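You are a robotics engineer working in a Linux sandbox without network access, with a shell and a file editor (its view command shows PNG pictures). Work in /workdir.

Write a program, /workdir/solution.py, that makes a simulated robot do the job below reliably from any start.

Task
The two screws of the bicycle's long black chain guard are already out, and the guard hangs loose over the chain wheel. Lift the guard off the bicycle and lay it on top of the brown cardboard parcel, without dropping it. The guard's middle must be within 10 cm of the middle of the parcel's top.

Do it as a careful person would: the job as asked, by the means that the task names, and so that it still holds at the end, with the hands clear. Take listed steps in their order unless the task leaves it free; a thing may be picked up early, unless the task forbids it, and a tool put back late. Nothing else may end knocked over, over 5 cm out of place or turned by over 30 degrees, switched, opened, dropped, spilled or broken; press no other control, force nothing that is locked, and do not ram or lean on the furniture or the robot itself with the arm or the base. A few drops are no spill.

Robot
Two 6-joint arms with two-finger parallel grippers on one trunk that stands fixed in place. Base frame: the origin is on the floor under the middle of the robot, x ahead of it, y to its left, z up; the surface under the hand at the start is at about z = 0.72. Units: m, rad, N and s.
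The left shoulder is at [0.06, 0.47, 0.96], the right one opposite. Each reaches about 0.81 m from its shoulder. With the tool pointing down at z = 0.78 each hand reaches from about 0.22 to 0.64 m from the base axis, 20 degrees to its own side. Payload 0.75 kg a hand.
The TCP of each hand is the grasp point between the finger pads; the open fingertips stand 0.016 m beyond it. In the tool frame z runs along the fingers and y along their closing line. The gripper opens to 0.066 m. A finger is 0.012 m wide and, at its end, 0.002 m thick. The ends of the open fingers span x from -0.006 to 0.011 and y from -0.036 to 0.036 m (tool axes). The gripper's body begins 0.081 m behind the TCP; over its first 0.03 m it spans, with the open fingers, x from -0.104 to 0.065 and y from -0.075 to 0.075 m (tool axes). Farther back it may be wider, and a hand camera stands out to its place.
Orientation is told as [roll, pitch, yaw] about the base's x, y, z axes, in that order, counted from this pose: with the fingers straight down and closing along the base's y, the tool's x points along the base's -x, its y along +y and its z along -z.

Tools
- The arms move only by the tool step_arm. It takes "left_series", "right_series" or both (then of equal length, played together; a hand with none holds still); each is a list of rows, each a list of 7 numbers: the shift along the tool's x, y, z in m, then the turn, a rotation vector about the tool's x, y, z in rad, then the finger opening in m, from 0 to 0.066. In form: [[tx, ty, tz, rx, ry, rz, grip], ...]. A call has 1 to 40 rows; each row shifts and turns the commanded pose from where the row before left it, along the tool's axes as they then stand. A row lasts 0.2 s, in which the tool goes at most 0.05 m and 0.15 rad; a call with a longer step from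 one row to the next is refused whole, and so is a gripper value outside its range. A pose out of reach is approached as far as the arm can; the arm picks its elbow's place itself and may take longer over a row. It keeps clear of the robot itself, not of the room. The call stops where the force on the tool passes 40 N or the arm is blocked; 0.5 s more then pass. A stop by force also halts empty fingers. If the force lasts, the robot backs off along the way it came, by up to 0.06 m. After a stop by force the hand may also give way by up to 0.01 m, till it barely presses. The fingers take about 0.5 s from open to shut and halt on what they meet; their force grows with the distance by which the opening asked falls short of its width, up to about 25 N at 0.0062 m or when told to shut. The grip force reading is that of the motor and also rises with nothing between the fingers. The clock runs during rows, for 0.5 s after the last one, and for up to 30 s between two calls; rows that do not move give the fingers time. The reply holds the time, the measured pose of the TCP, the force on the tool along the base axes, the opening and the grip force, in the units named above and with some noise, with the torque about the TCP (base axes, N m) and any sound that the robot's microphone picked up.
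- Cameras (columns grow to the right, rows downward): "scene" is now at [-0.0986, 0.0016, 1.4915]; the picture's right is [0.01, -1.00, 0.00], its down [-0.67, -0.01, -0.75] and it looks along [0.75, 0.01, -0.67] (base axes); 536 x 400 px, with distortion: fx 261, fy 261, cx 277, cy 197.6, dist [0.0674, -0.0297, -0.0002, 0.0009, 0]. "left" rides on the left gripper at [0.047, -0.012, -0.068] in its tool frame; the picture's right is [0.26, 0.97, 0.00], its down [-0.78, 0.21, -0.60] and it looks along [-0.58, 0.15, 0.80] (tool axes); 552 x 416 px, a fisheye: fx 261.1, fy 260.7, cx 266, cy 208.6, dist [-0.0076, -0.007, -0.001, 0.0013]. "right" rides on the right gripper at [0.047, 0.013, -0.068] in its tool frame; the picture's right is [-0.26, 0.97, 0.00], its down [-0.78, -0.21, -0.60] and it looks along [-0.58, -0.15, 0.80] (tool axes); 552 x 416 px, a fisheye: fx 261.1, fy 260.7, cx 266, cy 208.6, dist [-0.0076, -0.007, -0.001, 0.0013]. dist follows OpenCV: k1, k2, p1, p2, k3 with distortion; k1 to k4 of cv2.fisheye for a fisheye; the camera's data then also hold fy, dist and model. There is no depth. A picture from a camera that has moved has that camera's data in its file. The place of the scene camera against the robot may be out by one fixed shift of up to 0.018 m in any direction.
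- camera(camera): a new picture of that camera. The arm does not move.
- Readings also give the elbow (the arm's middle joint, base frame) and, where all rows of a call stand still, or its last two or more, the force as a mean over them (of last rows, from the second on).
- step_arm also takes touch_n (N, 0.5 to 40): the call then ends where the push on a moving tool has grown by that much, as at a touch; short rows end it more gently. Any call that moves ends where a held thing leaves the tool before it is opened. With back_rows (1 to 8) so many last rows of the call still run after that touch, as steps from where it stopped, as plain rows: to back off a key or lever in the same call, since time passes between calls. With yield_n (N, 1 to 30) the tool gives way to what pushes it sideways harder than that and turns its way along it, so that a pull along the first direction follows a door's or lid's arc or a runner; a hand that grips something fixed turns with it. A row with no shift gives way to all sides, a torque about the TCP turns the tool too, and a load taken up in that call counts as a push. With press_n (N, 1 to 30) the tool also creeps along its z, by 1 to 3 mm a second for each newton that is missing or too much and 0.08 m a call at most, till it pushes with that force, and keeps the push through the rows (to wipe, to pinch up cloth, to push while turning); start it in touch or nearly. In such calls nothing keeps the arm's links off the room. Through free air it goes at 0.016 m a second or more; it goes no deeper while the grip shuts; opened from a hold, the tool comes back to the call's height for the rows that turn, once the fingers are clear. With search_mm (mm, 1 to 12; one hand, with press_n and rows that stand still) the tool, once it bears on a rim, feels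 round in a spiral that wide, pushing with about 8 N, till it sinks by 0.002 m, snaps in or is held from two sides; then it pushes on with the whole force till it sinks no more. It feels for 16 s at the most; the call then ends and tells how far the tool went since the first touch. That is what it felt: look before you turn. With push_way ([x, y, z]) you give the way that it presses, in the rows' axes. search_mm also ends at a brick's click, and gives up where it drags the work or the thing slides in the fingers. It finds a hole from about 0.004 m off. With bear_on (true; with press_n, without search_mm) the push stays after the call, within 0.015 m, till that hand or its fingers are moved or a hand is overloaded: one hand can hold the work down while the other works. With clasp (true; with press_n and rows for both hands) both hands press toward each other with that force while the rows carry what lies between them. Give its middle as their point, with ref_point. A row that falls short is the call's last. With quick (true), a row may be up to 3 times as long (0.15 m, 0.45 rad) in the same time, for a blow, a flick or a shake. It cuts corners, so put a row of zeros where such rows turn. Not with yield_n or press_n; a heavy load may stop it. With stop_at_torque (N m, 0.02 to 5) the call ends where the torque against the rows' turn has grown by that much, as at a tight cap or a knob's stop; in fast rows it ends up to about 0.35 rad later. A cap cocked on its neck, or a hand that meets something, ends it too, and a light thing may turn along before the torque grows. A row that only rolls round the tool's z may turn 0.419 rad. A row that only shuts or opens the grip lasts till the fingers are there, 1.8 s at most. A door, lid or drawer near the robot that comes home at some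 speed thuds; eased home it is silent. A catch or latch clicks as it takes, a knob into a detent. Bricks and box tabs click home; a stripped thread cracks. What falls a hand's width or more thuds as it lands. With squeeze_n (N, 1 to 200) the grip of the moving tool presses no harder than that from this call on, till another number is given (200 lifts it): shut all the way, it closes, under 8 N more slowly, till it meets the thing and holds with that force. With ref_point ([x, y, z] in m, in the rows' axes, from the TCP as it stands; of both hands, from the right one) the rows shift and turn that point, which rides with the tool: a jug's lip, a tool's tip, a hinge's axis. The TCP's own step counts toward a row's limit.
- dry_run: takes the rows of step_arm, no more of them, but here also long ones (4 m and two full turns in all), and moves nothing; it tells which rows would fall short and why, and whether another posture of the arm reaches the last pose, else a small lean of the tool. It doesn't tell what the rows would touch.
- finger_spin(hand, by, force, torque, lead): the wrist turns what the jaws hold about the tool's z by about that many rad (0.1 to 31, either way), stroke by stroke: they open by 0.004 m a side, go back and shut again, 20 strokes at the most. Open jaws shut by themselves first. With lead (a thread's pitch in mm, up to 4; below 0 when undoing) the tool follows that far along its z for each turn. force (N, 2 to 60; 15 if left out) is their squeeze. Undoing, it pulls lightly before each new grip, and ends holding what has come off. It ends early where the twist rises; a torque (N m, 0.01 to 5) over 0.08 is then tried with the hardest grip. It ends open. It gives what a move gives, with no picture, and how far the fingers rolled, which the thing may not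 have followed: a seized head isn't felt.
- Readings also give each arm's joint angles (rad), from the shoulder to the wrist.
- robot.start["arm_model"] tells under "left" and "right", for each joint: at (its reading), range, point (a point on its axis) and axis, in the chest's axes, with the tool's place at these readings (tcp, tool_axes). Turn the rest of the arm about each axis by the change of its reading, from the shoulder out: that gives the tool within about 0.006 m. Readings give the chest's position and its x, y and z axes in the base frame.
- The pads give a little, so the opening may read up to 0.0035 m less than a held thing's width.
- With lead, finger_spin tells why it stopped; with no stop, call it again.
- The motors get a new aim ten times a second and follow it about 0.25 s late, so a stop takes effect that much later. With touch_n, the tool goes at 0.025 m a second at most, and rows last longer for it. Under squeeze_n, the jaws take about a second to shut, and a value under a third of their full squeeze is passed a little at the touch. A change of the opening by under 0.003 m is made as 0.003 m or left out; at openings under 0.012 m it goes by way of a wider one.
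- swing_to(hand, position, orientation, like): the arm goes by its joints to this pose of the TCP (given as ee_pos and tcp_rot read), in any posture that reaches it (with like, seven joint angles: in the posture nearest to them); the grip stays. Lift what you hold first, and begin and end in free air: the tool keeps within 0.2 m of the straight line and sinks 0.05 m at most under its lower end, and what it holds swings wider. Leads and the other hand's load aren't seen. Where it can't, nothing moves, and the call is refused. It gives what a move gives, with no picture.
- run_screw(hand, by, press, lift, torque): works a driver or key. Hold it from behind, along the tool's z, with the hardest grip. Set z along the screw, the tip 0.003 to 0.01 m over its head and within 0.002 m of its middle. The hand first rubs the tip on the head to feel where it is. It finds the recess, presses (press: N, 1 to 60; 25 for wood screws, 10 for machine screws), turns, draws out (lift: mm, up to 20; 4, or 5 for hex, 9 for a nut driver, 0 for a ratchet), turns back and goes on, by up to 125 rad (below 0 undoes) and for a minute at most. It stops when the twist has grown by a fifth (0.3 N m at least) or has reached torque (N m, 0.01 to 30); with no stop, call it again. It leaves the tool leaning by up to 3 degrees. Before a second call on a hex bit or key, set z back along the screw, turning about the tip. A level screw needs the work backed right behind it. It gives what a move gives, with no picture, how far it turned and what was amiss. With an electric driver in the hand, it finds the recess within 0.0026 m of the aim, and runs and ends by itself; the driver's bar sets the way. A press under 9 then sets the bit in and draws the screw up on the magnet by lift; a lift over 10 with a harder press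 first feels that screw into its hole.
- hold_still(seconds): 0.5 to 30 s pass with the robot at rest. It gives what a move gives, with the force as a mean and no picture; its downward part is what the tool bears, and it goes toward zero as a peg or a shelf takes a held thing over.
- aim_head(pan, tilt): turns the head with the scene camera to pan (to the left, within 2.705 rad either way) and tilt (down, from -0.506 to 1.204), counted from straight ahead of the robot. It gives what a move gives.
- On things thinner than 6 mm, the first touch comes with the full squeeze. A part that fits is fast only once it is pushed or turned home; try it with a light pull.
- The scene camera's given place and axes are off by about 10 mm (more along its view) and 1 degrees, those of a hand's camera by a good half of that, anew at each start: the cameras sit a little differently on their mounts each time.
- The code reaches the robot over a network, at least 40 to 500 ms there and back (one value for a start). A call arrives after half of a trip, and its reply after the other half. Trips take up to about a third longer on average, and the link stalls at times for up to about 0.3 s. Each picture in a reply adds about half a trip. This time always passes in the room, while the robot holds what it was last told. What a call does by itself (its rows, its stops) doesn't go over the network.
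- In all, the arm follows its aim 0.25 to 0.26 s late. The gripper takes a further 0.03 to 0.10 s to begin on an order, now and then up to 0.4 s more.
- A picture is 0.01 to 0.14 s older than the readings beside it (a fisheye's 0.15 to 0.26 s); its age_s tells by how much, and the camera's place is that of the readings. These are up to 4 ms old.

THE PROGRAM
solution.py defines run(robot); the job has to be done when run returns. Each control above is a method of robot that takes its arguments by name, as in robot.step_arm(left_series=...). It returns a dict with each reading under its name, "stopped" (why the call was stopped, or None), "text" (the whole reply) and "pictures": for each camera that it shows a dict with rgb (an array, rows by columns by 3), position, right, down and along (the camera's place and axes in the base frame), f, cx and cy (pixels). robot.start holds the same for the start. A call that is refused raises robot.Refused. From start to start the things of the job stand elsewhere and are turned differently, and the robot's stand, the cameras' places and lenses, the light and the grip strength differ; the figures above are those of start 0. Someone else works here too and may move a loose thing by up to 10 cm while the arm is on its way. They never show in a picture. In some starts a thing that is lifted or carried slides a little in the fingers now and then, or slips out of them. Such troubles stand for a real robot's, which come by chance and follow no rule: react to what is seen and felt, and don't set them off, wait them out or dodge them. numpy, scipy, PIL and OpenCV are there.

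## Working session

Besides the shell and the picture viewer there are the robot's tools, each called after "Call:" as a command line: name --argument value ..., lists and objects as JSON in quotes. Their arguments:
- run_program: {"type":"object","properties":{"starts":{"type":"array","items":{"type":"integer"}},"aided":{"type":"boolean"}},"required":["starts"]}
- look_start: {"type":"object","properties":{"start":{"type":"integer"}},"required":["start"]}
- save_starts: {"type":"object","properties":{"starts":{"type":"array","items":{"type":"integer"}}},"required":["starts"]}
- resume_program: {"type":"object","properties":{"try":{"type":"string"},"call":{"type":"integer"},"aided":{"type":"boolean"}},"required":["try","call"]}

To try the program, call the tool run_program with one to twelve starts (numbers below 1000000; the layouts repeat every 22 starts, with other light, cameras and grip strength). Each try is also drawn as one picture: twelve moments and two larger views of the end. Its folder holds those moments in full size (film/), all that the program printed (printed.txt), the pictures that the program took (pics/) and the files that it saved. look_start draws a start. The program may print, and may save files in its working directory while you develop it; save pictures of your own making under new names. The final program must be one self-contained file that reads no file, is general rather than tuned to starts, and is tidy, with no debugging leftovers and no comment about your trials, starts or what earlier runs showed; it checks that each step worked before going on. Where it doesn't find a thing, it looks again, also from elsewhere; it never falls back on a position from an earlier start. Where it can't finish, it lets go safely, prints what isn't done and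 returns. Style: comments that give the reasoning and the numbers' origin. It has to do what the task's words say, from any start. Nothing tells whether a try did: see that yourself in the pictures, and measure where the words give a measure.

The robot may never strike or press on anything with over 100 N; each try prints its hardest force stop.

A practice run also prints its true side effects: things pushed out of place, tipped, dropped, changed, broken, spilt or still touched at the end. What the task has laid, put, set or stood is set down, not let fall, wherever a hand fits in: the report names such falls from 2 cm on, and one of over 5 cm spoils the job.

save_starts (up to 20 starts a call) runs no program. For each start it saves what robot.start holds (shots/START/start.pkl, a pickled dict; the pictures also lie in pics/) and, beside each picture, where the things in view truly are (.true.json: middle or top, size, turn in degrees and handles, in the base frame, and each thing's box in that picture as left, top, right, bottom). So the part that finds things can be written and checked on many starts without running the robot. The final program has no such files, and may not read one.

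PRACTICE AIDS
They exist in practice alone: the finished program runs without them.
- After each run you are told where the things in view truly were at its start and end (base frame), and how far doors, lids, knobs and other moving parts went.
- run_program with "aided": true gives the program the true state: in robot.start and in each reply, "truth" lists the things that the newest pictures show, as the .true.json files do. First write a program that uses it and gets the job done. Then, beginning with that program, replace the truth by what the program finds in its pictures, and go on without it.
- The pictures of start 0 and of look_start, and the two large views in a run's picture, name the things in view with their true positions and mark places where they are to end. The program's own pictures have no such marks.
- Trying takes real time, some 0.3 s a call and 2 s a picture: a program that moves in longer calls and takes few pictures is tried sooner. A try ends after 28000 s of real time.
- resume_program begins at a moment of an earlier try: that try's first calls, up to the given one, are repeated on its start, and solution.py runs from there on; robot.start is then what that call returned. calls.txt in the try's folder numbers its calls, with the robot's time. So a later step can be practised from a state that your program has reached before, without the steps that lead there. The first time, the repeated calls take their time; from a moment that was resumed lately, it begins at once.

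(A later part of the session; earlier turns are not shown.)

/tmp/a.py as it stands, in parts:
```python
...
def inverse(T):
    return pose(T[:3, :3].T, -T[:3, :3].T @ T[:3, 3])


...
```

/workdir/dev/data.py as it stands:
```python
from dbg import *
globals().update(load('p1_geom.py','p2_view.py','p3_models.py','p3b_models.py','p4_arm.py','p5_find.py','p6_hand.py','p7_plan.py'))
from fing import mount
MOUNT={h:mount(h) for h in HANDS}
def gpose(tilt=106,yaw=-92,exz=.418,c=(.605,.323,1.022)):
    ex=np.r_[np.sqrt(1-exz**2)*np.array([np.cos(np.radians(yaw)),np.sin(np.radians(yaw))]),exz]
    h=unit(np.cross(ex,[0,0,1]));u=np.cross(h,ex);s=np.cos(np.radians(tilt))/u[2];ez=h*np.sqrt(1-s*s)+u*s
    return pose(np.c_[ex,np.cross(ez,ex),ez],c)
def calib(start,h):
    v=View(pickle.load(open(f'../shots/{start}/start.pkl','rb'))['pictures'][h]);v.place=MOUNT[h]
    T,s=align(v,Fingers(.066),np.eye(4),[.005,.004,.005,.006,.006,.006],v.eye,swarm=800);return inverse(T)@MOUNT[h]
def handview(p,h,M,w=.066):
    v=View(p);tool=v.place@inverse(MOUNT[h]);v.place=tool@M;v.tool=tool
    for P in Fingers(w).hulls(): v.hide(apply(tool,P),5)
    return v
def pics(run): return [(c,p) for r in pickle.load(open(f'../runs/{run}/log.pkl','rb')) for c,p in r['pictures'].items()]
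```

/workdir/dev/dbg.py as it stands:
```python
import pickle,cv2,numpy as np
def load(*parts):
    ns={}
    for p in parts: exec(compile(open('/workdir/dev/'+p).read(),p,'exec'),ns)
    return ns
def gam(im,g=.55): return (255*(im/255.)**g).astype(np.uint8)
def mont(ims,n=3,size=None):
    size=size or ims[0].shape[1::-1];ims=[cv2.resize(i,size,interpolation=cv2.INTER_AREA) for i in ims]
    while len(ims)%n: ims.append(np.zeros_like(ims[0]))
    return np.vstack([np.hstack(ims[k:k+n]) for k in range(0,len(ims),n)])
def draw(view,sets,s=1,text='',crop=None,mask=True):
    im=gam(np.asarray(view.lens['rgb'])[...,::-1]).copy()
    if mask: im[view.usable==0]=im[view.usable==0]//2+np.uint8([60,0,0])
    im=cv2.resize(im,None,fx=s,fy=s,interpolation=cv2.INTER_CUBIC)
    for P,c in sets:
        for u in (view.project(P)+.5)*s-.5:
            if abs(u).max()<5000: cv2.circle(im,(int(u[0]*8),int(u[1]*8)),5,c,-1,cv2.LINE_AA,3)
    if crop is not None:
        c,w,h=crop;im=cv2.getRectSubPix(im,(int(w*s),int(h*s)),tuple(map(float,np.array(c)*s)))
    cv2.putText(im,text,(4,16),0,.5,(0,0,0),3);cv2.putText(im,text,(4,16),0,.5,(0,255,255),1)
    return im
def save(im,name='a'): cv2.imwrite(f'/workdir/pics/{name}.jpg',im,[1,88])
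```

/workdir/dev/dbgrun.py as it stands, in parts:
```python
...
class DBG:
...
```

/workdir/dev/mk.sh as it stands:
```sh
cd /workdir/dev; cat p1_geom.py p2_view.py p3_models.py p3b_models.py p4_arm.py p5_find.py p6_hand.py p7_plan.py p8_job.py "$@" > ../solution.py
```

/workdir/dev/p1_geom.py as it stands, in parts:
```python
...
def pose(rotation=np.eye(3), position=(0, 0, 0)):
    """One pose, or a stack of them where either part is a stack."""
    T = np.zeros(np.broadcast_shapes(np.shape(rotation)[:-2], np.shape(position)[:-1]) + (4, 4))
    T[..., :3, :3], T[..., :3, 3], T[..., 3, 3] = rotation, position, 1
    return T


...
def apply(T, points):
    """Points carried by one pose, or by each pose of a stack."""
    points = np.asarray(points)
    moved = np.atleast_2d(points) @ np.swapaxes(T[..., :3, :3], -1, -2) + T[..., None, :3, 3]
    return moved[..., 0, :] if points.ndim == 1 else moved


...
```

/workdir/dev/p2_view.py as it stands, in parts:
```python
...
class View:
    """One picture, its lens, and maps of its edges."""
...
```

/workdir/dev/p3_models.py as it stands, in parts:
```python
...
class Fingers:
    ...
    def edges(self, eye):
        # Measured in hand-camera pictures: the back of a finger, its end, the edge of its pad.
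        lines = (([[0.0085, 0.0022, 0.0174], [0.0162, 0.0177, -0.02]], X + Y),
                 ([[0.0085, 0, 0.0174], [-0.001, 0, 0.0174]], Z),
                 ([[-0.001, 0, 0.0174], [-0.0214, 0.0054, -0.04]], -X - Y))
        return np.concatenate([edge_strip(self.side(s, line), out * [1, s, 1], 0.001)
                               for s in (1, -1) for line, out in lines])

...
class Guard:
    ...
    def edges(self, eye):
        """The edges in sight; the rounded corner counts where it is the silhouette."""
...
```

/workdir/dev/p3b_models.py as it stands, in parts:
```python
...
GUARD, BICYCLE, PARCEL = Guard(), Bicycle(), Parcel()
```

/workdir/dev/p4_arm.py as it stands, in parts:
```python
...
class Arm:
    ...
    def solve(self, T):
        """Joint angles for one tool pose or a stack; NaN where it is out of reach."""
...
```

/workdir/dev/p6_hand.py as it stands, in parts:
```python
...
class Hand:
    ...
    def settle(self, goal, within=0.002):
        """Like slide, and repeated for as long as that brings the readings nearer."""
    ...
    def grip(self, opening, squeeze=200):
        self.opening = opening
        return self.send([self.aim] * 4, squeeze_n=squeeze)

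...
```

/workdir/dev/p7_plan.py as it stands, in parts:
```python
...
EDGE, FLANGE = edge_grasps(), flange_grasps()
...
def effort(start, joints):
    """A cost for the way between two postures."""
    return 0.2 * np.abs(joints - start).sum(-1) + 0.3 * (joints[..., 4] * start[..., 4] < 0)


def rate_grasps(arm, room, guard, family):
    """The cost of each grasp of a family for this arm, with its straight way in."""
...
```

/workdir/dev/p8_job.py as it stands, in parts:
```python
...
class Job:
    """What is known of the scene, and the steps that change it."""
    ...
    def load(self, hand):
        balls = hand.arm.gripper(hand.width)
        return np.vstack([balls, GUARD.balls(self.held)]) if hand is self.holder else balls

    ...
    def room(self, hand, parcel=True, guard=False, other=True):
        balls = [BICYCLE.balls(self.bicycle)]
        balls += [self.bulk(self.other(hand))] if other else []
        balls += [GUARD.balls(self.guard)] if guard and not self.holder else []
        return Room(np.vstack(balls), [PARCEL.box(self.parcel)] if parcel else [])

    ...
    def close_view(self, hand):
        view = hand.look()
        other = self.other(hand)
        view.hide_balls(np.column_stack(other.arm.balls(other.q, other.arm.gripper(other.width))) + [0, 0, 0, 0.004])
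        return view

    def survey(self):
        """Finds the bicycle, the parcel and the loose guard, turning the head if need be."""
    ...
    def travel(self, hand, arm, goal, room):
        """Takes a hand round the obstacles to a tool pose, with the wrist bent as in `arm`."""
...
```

Call:
run_program --starts '[6,22,50,66]' --aided true

```text
start 6: the program ran to its end; ended at 71 s after 39 calls; force stops 0; side effects: none; picture: runs/019_start6/film.png
truly, at the start (base frame, m): chain guard middle [0.655, 0.273, 1.022], turned -92.0 degrees; parcel middle [0.466, -0.122, 0.795], turned -155.0 degrees; rear guard bracket middle [0.649, 0.387, 1.11], turned to 0.0 degrees (shut 0.0, open 0.0); front wheel middle [0.672, -0.471, 1.063], turned to -0.6 degrees (shut 0.0, open 360.0); right pedal middle [0.562, 0.282, 0.942], turned to 0.0 degrees (shut 0.0, open 360.0); stand catch middle [0.63, 0.681, 1.092], turned to -0.0 degrees (shut 0.0, open 90.0); rear sprocket middle [0.665, 0.647, 1.112], turned to -2.3 degrees (shut 0.0, open 360.0); flat screwdriver middle [0.456, -0.524, 0.731], turned -30.0 degrees; rear wheel middle [0.712, 0.647, 1.112], turned to 0.0 degrees (shut 0.0, open 360.0)
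truly, at the end (base frame, m): chain guard middle [0.481, -0.096, 0.866], turned 11.0 degrees; parcel middle [0.466, -0.122, 0.795], turned -155.0 degrees; front guard bracket middle [0.659, 0.05, 1.087], turned to 0.0 degrees (shut 0.0, open 0.0); right pedal middle [0.563, 0.152, 0.881], turned to 0.0 degrees (shut 0.0, open 360.0); pedal crank middle [0.7, 0.147, 1.058], turned to -48.7 degrees (shut 0.0, open 360.0); long brake rod middle [0.69, -0.035, 1.269], slid to -0.0 (shut -0.001, open 0.005); rear brake stirrup middle [0.71, 0.292, 1.053], slid to -0.0 (shut 0.0, open 0.004); front wheel middle [0.673, -0.471, 1.063], turned to -0.6 degrees (shut 0.0, open 360.0); spray bottle trigger middle [0.53, -0.783, 0.945], turned to -0.0 degrees (shut 0.0, open 20.0); flat screwdriver middle [0.456, -0.524, 0.731], turned -30.0 degrees; rear guard bracket middle [0.651, 0.388, 1.11], turned to -0.0 degrees (shut 0.0, open 0.0)
truly, parts that move: rear guard bracket turns from 0 (shut) to 0 (open) degrees: 0 at the start, 0 to 0 on the way, -0 at the end; front wheel turns from 0 (shut) to 360 (open) degrees: -0.6 at the start, -0.6 to -0.6 on the way, -0.6 at the end; right pedal turns from 0 (shut) to 360 (open) degrees: 0 at the start, 0 to 0 on the way, 0 at the end; stand catch turns from 0 (shut) to 90 (open) degrees: -0 at the start, -0 to -0 on the way, -0 at the end; rear sprocket turns from 0 (shut) to 360 (open) degrees: -2.3 at the start, -116.9 to -2.3 on the way, -116.9 at the end; rear wheel turns from 0 (shut) to 360 (open) degrees: 0 at the start, 0 to 0 on the way, 0 at the end; rear brake stirrup slides from 0 (shut) to 4 (open) mm: -0 at the start, -0 to -0 on the way, -0 at the end; pedal crank turns from 0 (shut) to 360 (open) degrees: -1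 at the start, -48.7 to -1 on the way, -48.7 at the end
pick left 1 41 [1.4 2.2]
[0] grasp 0.74 tcp[ 34 140  43] z[-0.04 -0.92 -0.4 ] w0.0581
[1] grasp 0.74 tcp[44 84 22] z[ 0.01 -0.91 -0.42] w0.0581
width 0.0397
variant (12, 0.005, 2)
 [ 3  5 -3] [0 0 1] w30 [ 648  278 1018] -94 121 [0.862, 1.174] cr-48.7
 [ 2  2 -9] [1 1 0] w30 [ 639  273 1026] -96 120 [0.874, 1.179] cr-48.7
 [-3 -6 -4] [ 0  0 -1] w30 [ 628  262 1044] -97 121 [0.889, 1.2] cr-48.7
 [ 0 -2 -1] [0 0 0] w30 [ 619  265 1069] -96 121 [0.914, 1.225] cr-48.7
 [-3  0  4] [0 0 0] w30 [ 555  266 1079] -96 121 [0.923, 1.236] cr-48.7
[2] hold 0.76 tcp[43 59  1] z[-0.03 -1.   -0.02] w0.03
place c1.9 at[ 0 20 -3] roll30 yaw-12
[3] hold 0.98 tcp[43 58  1] z[-0.01 -1.   -0.08] w0.03
[4] parcel 0.92 [ 0.478 -0.106  0.875] tilt5
place c1.1 at[ 0 20 -3] roll30 yaw-12
 [2 0 2] [-1  0  0] w30 [484 -83 865] 14 31 [0.81, 0.92] cr-48.7
 [0 1 1] [0 0 0] w58 [485 -81 866] 13 32 [0.81, 0.922] cr-48.7
 [-2 -1 -3] [ 0  1 -1] w58 [482 -95 865] 11 29 [0.813, 0.917] cr-48.7
 [ 0 -1 -2] [0 0 0] w58 [481 -96 866] 11 21 [0.832, 0.9] cr-48.7

start 22: the program ran to its end; ended at 21 s after 9 calls; force stops 1, the hardest at 40 N; side effects: bicycle is still touched; chain guard is still touched; picture: runs/019_start22/film.png
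truly, at the start (base frame, m): chain guard middle [0.605, 0.323, 1.022], turned -92.0 degrees; parcel middle [0.441, -0.056, 0.795], turned 61.0 degrees; rear guard bracket middle [0.599, 0.437, 1.11], turned to 0.0 degrees (shut 0.0, open 0.0); right pedal middle [0.512, 0.332, 0.942], turned to 0.0 degrees (shut 0.0, open 360.0); front wheel middle [0.622, -0.421, 1.063], turned to -0.6 degrees (shut 0.0, open 360.0); rear sprocket middle [0.615, 0.697, 1.112], turned to -2.3 degrees (shut 0.0, open 360.0); rear brake stirrup middle [0.659, 0.342, 1.053], slid to -0.0 (shut 0.0, open 0.004); rear wheel middle [0.662, 0.697, 1.112], turned to 0.0 degrees (shut 0.0, open 360.0); flat screwdriver middle [0.406, -0.474, 0.731], turned -30.0 degrees
truly, at the end (base frame, m): chain guard middle [0.606, 0.323, 1.022], turned -92.0 degrees; parcel middle [0.441, -0.056, 0.795], turned 61.0 degrees; rear brake stirrup middle [0.66, 0.342, 1.053], slid to -0.0 (shut 0.0, open 0.004); pedal crank middle [0.65, 0.197, 1.058], turned to -1.4 degrees (shut 0.0, open 360.0); right pedal middle [0.513, 0.331, 0.942], turned to 0.0 degrees (shut 0.0, open 360.0); front wheel middle [0.623, -0.421, 1.063], turned to -0.6 degrees (shut 0.0, open 360.0); left pedal middle [0.813, 0.063, 1.175], turned to 0.0 degrees (shut 0.0, open 360.0); long brake rod middle [0.641, 0.015, 1.269], slid to -0.0 (shut -0.001, open 0.005); bicycle middle [0.664, 0.424, 1.34], turned -90.0 degrees; rear sprocket middle [0.616, 0.697, 1.113], turned to -3.3 degrees (shut 0.0, open 360.0); pliers handle middle [0.737, 0.436, 0.729], turned to -0.0 degrees (shut -13.0, open 22.0); rear wheel middle [0.663, 0.697, 1.113], turned to 0.0 degrees (shut 0.0, open 360.0); combination pliers middle [0.765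, 0.444, 0.728], turned -90.0 degrees; bicycle stand middle [0.662, 0.68, 0.887], turned to -0.0 degrees (shut 0.0, open 72.0); brown rag middle [0.624, 0.564, 0.735], its own corners [[0.673, 0.585, 0.721], [0.655, 0.665, 0.72], [0.601, 0.58, 0.721], [0.684, 0.513, 0.722]], 25% lying open; stand catch middle [0.581, 0.731, 1.093], turned to -0.0 degrees (shut 0.0, open 90.0)
truly, parts that move: rear guard bracket turns from 0 (shut) to 0 (open) degrees: 0 at the start, 0 to 0 on the way, -0 at the end; right pedal turns from 0 (shut) to 360 (open) degrees: 0 at the start, 0 to 0 on the way, 0 at the end; front wheel turns from 0 (shut) to 360 (open) degrees: -0.6 at the start, -0.6 to -0.6 on the way, -0.6 at the end; rear sprocket turns from 0 (shut) to 360 (open) degrees: -2.3 at the start, -3.3 to -2.3 on the way, -3.3 at the end; rear brake stirrup slides from 0 (shut) to 4 (open) mm: -0 at the start, -0 to -0 on the way, -0 at the end; rear wheel turns from 0 (shut) to 360 (open) degrees: 0 at the start, 0 to 0 on the way, 0 at the end; pedal crank turns from 0 (shut) to 360 (open) degrees: -1 at the start, -1.4 to -1 on the way, -1.4 at the end; long brake rod slides from -1 (shut) to 5 (open) mm: -0 at the start, -0 to -0 on the way, -0 at the end
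pick left 1 42 [1.5 1.8]
[0] grasp 0.78 tcp[ 27 158  12] z[ 0.07 -0.94 -0.35] w0.0581
[1] grasp 0.56 tcp[41 95 10] z[ 0.08 -0.91 -0.41] w0.0581
the arm stopped: stopped in row 12 (left hand): the force on the tool passed its limit at 40 N (the readings are from after the stop); the commanded pose is now the measured one

start 50: the program ran to its end; ended at 17 s after 8 calls; force stops 0; side effects: none; picture: runs/019_start50/film.png
truly, at the start (base frame, m): chain guard middle [0.655, 0.273, 1.022], turned -92.0 degrees; parcel middle [0.466, -0.122, 0.795], turned -155.0 degrees; rear guard bracket middle [0.649, 0.387, 1.11], turned to 0.0 degrees (shut 0.0, open 0.0); front wheel middle [0.672, -0.471, 1.063], turned to -0.6 degrees (shut 0.0, open 360.0); right pedal middle [0.562, 0.282, 0.942], turned to 0.0 degrees (shut 0.0, open 360.0); stand catch middle [0.63, 0.681, 1.092], turned to -0.0 degrees (shut 0.0, open 90.0); rear sprocket middle [0.665, 0.647, 1.112], turned to -2.3 degrees (shut 0.0, open 360.0); flat screwdriver middle [0.456, -0.524, 0.731], turned -30.0 degrees; rear wheel middle [0.712, 0.647, 1.112], turned to 0.0 degrees (shut 0.0, open 360.0)
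truly, at the end (base frame, m): chain guard middle [0.655, 0.273, 1.022], turned -92.0 degrees; parcel middle [0.466, -0.122, 0.795], turned -155.0 degrees; rear brake stirrup middle [0.709, 0.292, 1.053], slid to -0.0 (shut 0.0, open 0.004); pedal crank middle [0.699, 0.147, 1.058], turned to -1.0 degrees (shut 0.0, open 360.0); right pedal middle [0.562, 0.282, 0.942], turned to 0.0 degrees (shut 0.0, open 360.0); long brake rod middle [0.689, -0.035, 1.269], slid to -0.0 (shut -0.001, open 0.005); bicycle middle [0.712, 0.374, 1.34], turned -90.0 degrees; left pedal middle [0.861, 0.012, 1.174], turned to 0.0 degrees (shut 0.0, open 360.0); front wheel middle [0.672, -0.471, 1.063], turned to -0.6 degrees (shut 0.0, open 360.0); rear sprocket middle [0.665, 0.647, 1.112], turned to -2.3 degrees (shut 0.0, open 360.0); rear wheel middle [0.712, 0.647, 1.112], turned to 0.0 degrees (shut 0.0, open 360.0); stand catch middle [0.63, 0.681, 1.092], turned to -0.0 degrees (shut 0.0, open 90.0); pliers handle middle [0.787, 0.386, 0.729], turned to -0.0 degrees (shut -13.0, open 22.0); bicycle stand middle [0.711, 0.63, 0.887], turned to -0.0 degrees (shut 0.0, open 72.0); flat screwdriver middle [0.456, -0.524, 0.731], turned -30.0 degrees; combination pliers middle [0.815, 0.394, 0.728], turned -90.0 degrees
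truly, parts that move: rear guard bracket turns from 0 (shut) to 0 (open) degrees: 0 at the start, 0 to 0 on the way, 0 at the end; front wheel turns from 0 (shut) to 360 (open) degrees: -0.6 at the start, -0.6 to -0.6 on the way, -0.6 at the end; right pedal turns from 0 (shut) to 360 (open) degrees: 0 at the start, 0 to 0 on the way, 0 at the end; stand catch turns from 0 (shut) to 90 (open) degrees: -0 at the start, -0 to -0 on the way, -0 at the end; rear sprocket turns from 0 (shut) to 360 (open) degrees: -2.3 at the start, -2.3 to -2.3 on the way, -2.3 at the end; rear wheel turns from 0 (shut) to 360 (open) degrees: 0 at the start, 0 to 0 on the way, 0 at the end; rear brake stirrup slides from 0 (shut) to 4 (open) mm: -0 at the start, -0 to -0 on the way, -0 at the end; pedal crank turns from 0 (shut) to 360 (open) degrees: -1 at the start, -1 to -1 on the way, -1 at the end
pick left 1 42 [1.5 2.3]
[0] grasp 0.55 tcp[ 32 155  38] z[ 0.04 -0.92 -0.39] w0.0581
[1] grasp 0.46 tcp[39 83 25] z[ 0.05 -0.91 -0.42] w0.0581
the guard is not where the hand expected it

start 66: the program ran to its end; ended at 22 s after 9 calls; force stops 1, the hardest at 40 N; side effects: bicycle is still touched; crank is still touched; chain guard is still touched; picture: runs/019_start66/film.png
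truly, at the start (base frame, m): chain guard middle [0.605, 0.323, 1.022], turned -92.0 degrees; parcel middle [0.441, -0.056, 0.795], turned 61.0 degrees; rear guard bracket middle [0.599, 0.437, 1.11], turned to 0.0 degrees (shut 0.0, open 0.0); right pedal middle [0.512, 0.332, 0.942], turned to 0.0 degrees (shut 0.0, open 360.0); front wheel middle [0.622, -0.421, 1.063], turned to -0.6 degrees (shut 0.0, open 360.0); rear sprocket middle [0.615, 0.697, 1.112], turned to -2.3 degrees (shut 0.0, open 360.0); rear brake stirrup middle [0.659, 0.342, 1.053], slid to -0.0 (shut 0.0, open 0.004); rear wheel middle [0.662, 0.697, 1.112], turned to 0.0 degrees (shut 0.0, open 360.0); flat screwdriver middle [0.406, -0.474, 0.731], turned -30.0 degrees
truly, at the end (base frame, m): chain guard middle [0.606, 0.323, 1.022], turned -92.0 degrees; parcel middle [0.441, -0.056, 0.795], turned 61.0 degrees; rear brake stirrup middle [0.66, 0.342, 1.053], slid to -0.0 (shut 0.0, open 0.004); pedal crank middle [0.649, 0.197, 1.058], turned to -1.3 degrees (shut 0.0, open 360.0); right pedal middle [0.512, 0.331, 0.941], turned to 0.0 degrees (shut 0.0, open 360.0); left pedal middle [0.812, 0.063, 1.175], turned to 0.0 degrees (shut 0.0, open 360.0); long brake rod middle [0.64, 0.015, 1.269], slid to -0.0 (shut -0.001, open 0.005); front wheel middle [0.622, -0.421, 1.063], turned to -0.6 degrees (shut 0.0, open 360.0); bicycle middle [0.663, 0.424, 1.34], turned -90.0 degrees; pliers handle middle [0.737, 0.436, 0.729], turned to -0.0 degrees (shut -13.0, open 22.0); combination pliers middle [0.765, 0.444, 0.728], turned -90.0 degrees; rear sprocket middle [0.615, 0.697, 1.112], turned to -3.1 degrees (shut 0.0, open 360.0); rear wheel middle [0.662, 0.697, 1.112], turned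 to 0.0 degrees (shut 0.0, open 360.0); flat screwdriver middle [0.406, -0.474, 0.731], turned -30.0 degrees; brown rag middle [0.624, 0.564, 0.735], its own corners [[0.673, 0.585, 0.721], [0.655, 0.665, 0.72], [0.601, 0.58, 0.721], [0.684, 0.513, 0.722]], 25% lying open; bicycle stand middle [0.661, 0.68, 0.887], turned to -0.0 degrees (shut 0.0, open 72.0)
truly, parts that move: rear guard bracket turns from 0 (shut) to 0 (open) degrees: 0 at the start, 0 to 0 on the way, -0 at the end; right pedal turns from 0 (shut) to 360 (open) degrees: 0 at the start, 0 to 0 on the way, 0 at the end; front wheel turns from 0 (shut) to 360 (open) degrees: -0.6 at the start, -0.6 to -0.6 on the way, -0.6 at the end; rear sprocket turns from 0 (shut) to 360 (open) degrees: -2.3 at the start, -3.1 to -2.3 on the way, -3.1 at the end; rear brake stirrup slides from 0 (shut) to 4 (open) mm: -0 at the start, -0 to -0 on the way, -0 at the end; rear wheel turns from 0 (shut) to 360 (open) degrees: 0 at the start, 0 to 0 on the way, 0 at the end; pedal crank turns from 0 (shut) to 360 (open) degrees: -1 at the start, -1.3 to -1 on the way, -1.3 at the end; long brake rod slides from -1 (shut) to 5 (open) mm: -0 at the start, -0 to -0 on the way, -0 at the end
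pick left 1 42 [1.4 1.8]
[0] grasp 0.81 tcp[ 22 155  19] z[ 0.01 -0.93 -0.36] w0.058
[1] grasp 0.62 tcp[ 37 102  16] z[ 0.04 -0.91 -0.4 ] w0.058
the arm stopped: stopped in row 14 (left hand): the force on the tool passed its limit at 40 N (the readings are from after the stop); the commanded pose is now the measured one
```

```bash
cd /workdir/dev; cat > vm.py <<'E'
from data import *
import sys,glob
ims=[]
for a in sys.argv[1:]:
    r,s,idx=a.split(':');L=pickle.load(open(f'../runs/{int(r):03d}_start{s}/log.pkl','rb'))
    for i in map(int,idx.split(',')):
        h,lens,place,us,N=L[i][:5];v=View(lens);v.place=place;m=L[i][5] if len(L[i])>5 else 'guard';m={'guard':GUARD,'parcel':PARCEL,'bike':BICYCLE}[m]
        ims.append(draw(v,[(apply(N,m.edges(apply(inverse(N),v.eye))[::2,0]),(0,255,0))] if N is not None else [],mask=False,text=f'{s}:{i} {h}'))
save(mont(ims,min(3,len(ims)),(520,392)))
E
python3 vm.py 19:22:0 19:66:0 19:50:0 19:22:1 19:66:1 19:50:1
```

```text
(no output)
```

View /workdir/pics/a.jpg

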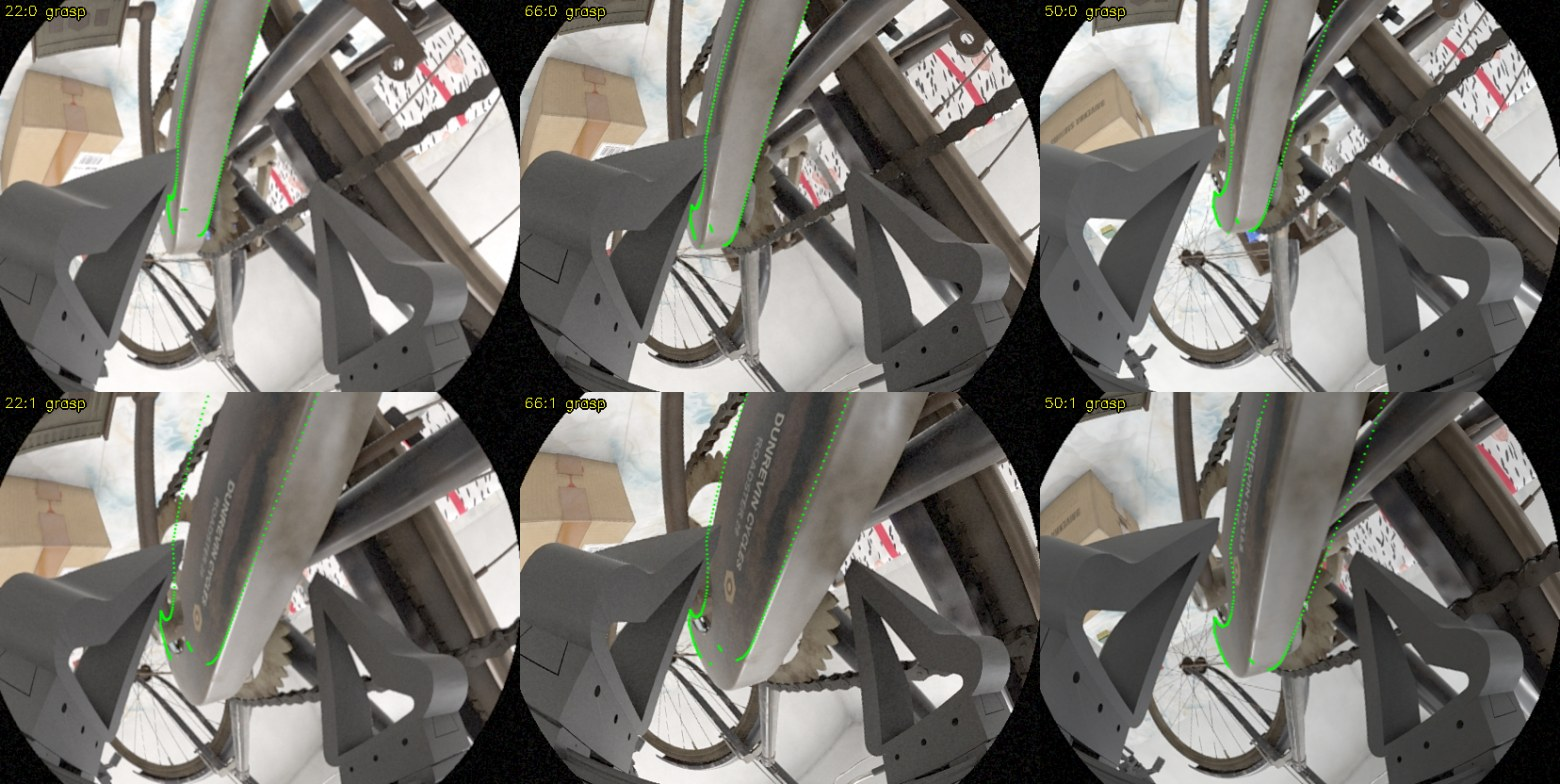

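```bash
cd /workdir/dev; cat > e13.py <<'E'
def run(robot):
    job=Job(robot);job.survey();best=[]
    for hand in job.hands:
        for arm in hand.arms:
            c=rate_grasps(arm,job.room(hand,guard=True),job.guard,EDGE)+.5*np.nan_to_num(effort(hand.q,arm.solve(job.guard@EDGE.tools)));best.append((c.min(),hand,arm,c.argmin()))
    c,hand,arm,k=min(best,key=lambda r:r[0]);A=EDGE.tools[k];T=job.guard@A;hand.grip(.058);print(hand.side,arm.bend,k)
    first=True
    for y,z in ((-.12,-.08),(-.06,-.09),(0,-.11),(0,-.055)):
        goal=T@pose(position=[0,y,z])
        if first: job.travel(hand,arm,goal,job.room(hand,guard=True));first=False
        else: print(hand.settle(goal),end=' ')
        v=job.close_view(hand);DBG.LOG.append((hand.tool,v.lens,v.place,v.usable,job.guard,'guard',job.bicycle,A))
    pickle.dump(DBG.LOG,open('log.pkl','wb'))
E
sh mk.sh dbgrun.py e13.py
```

```text
(no output)
```

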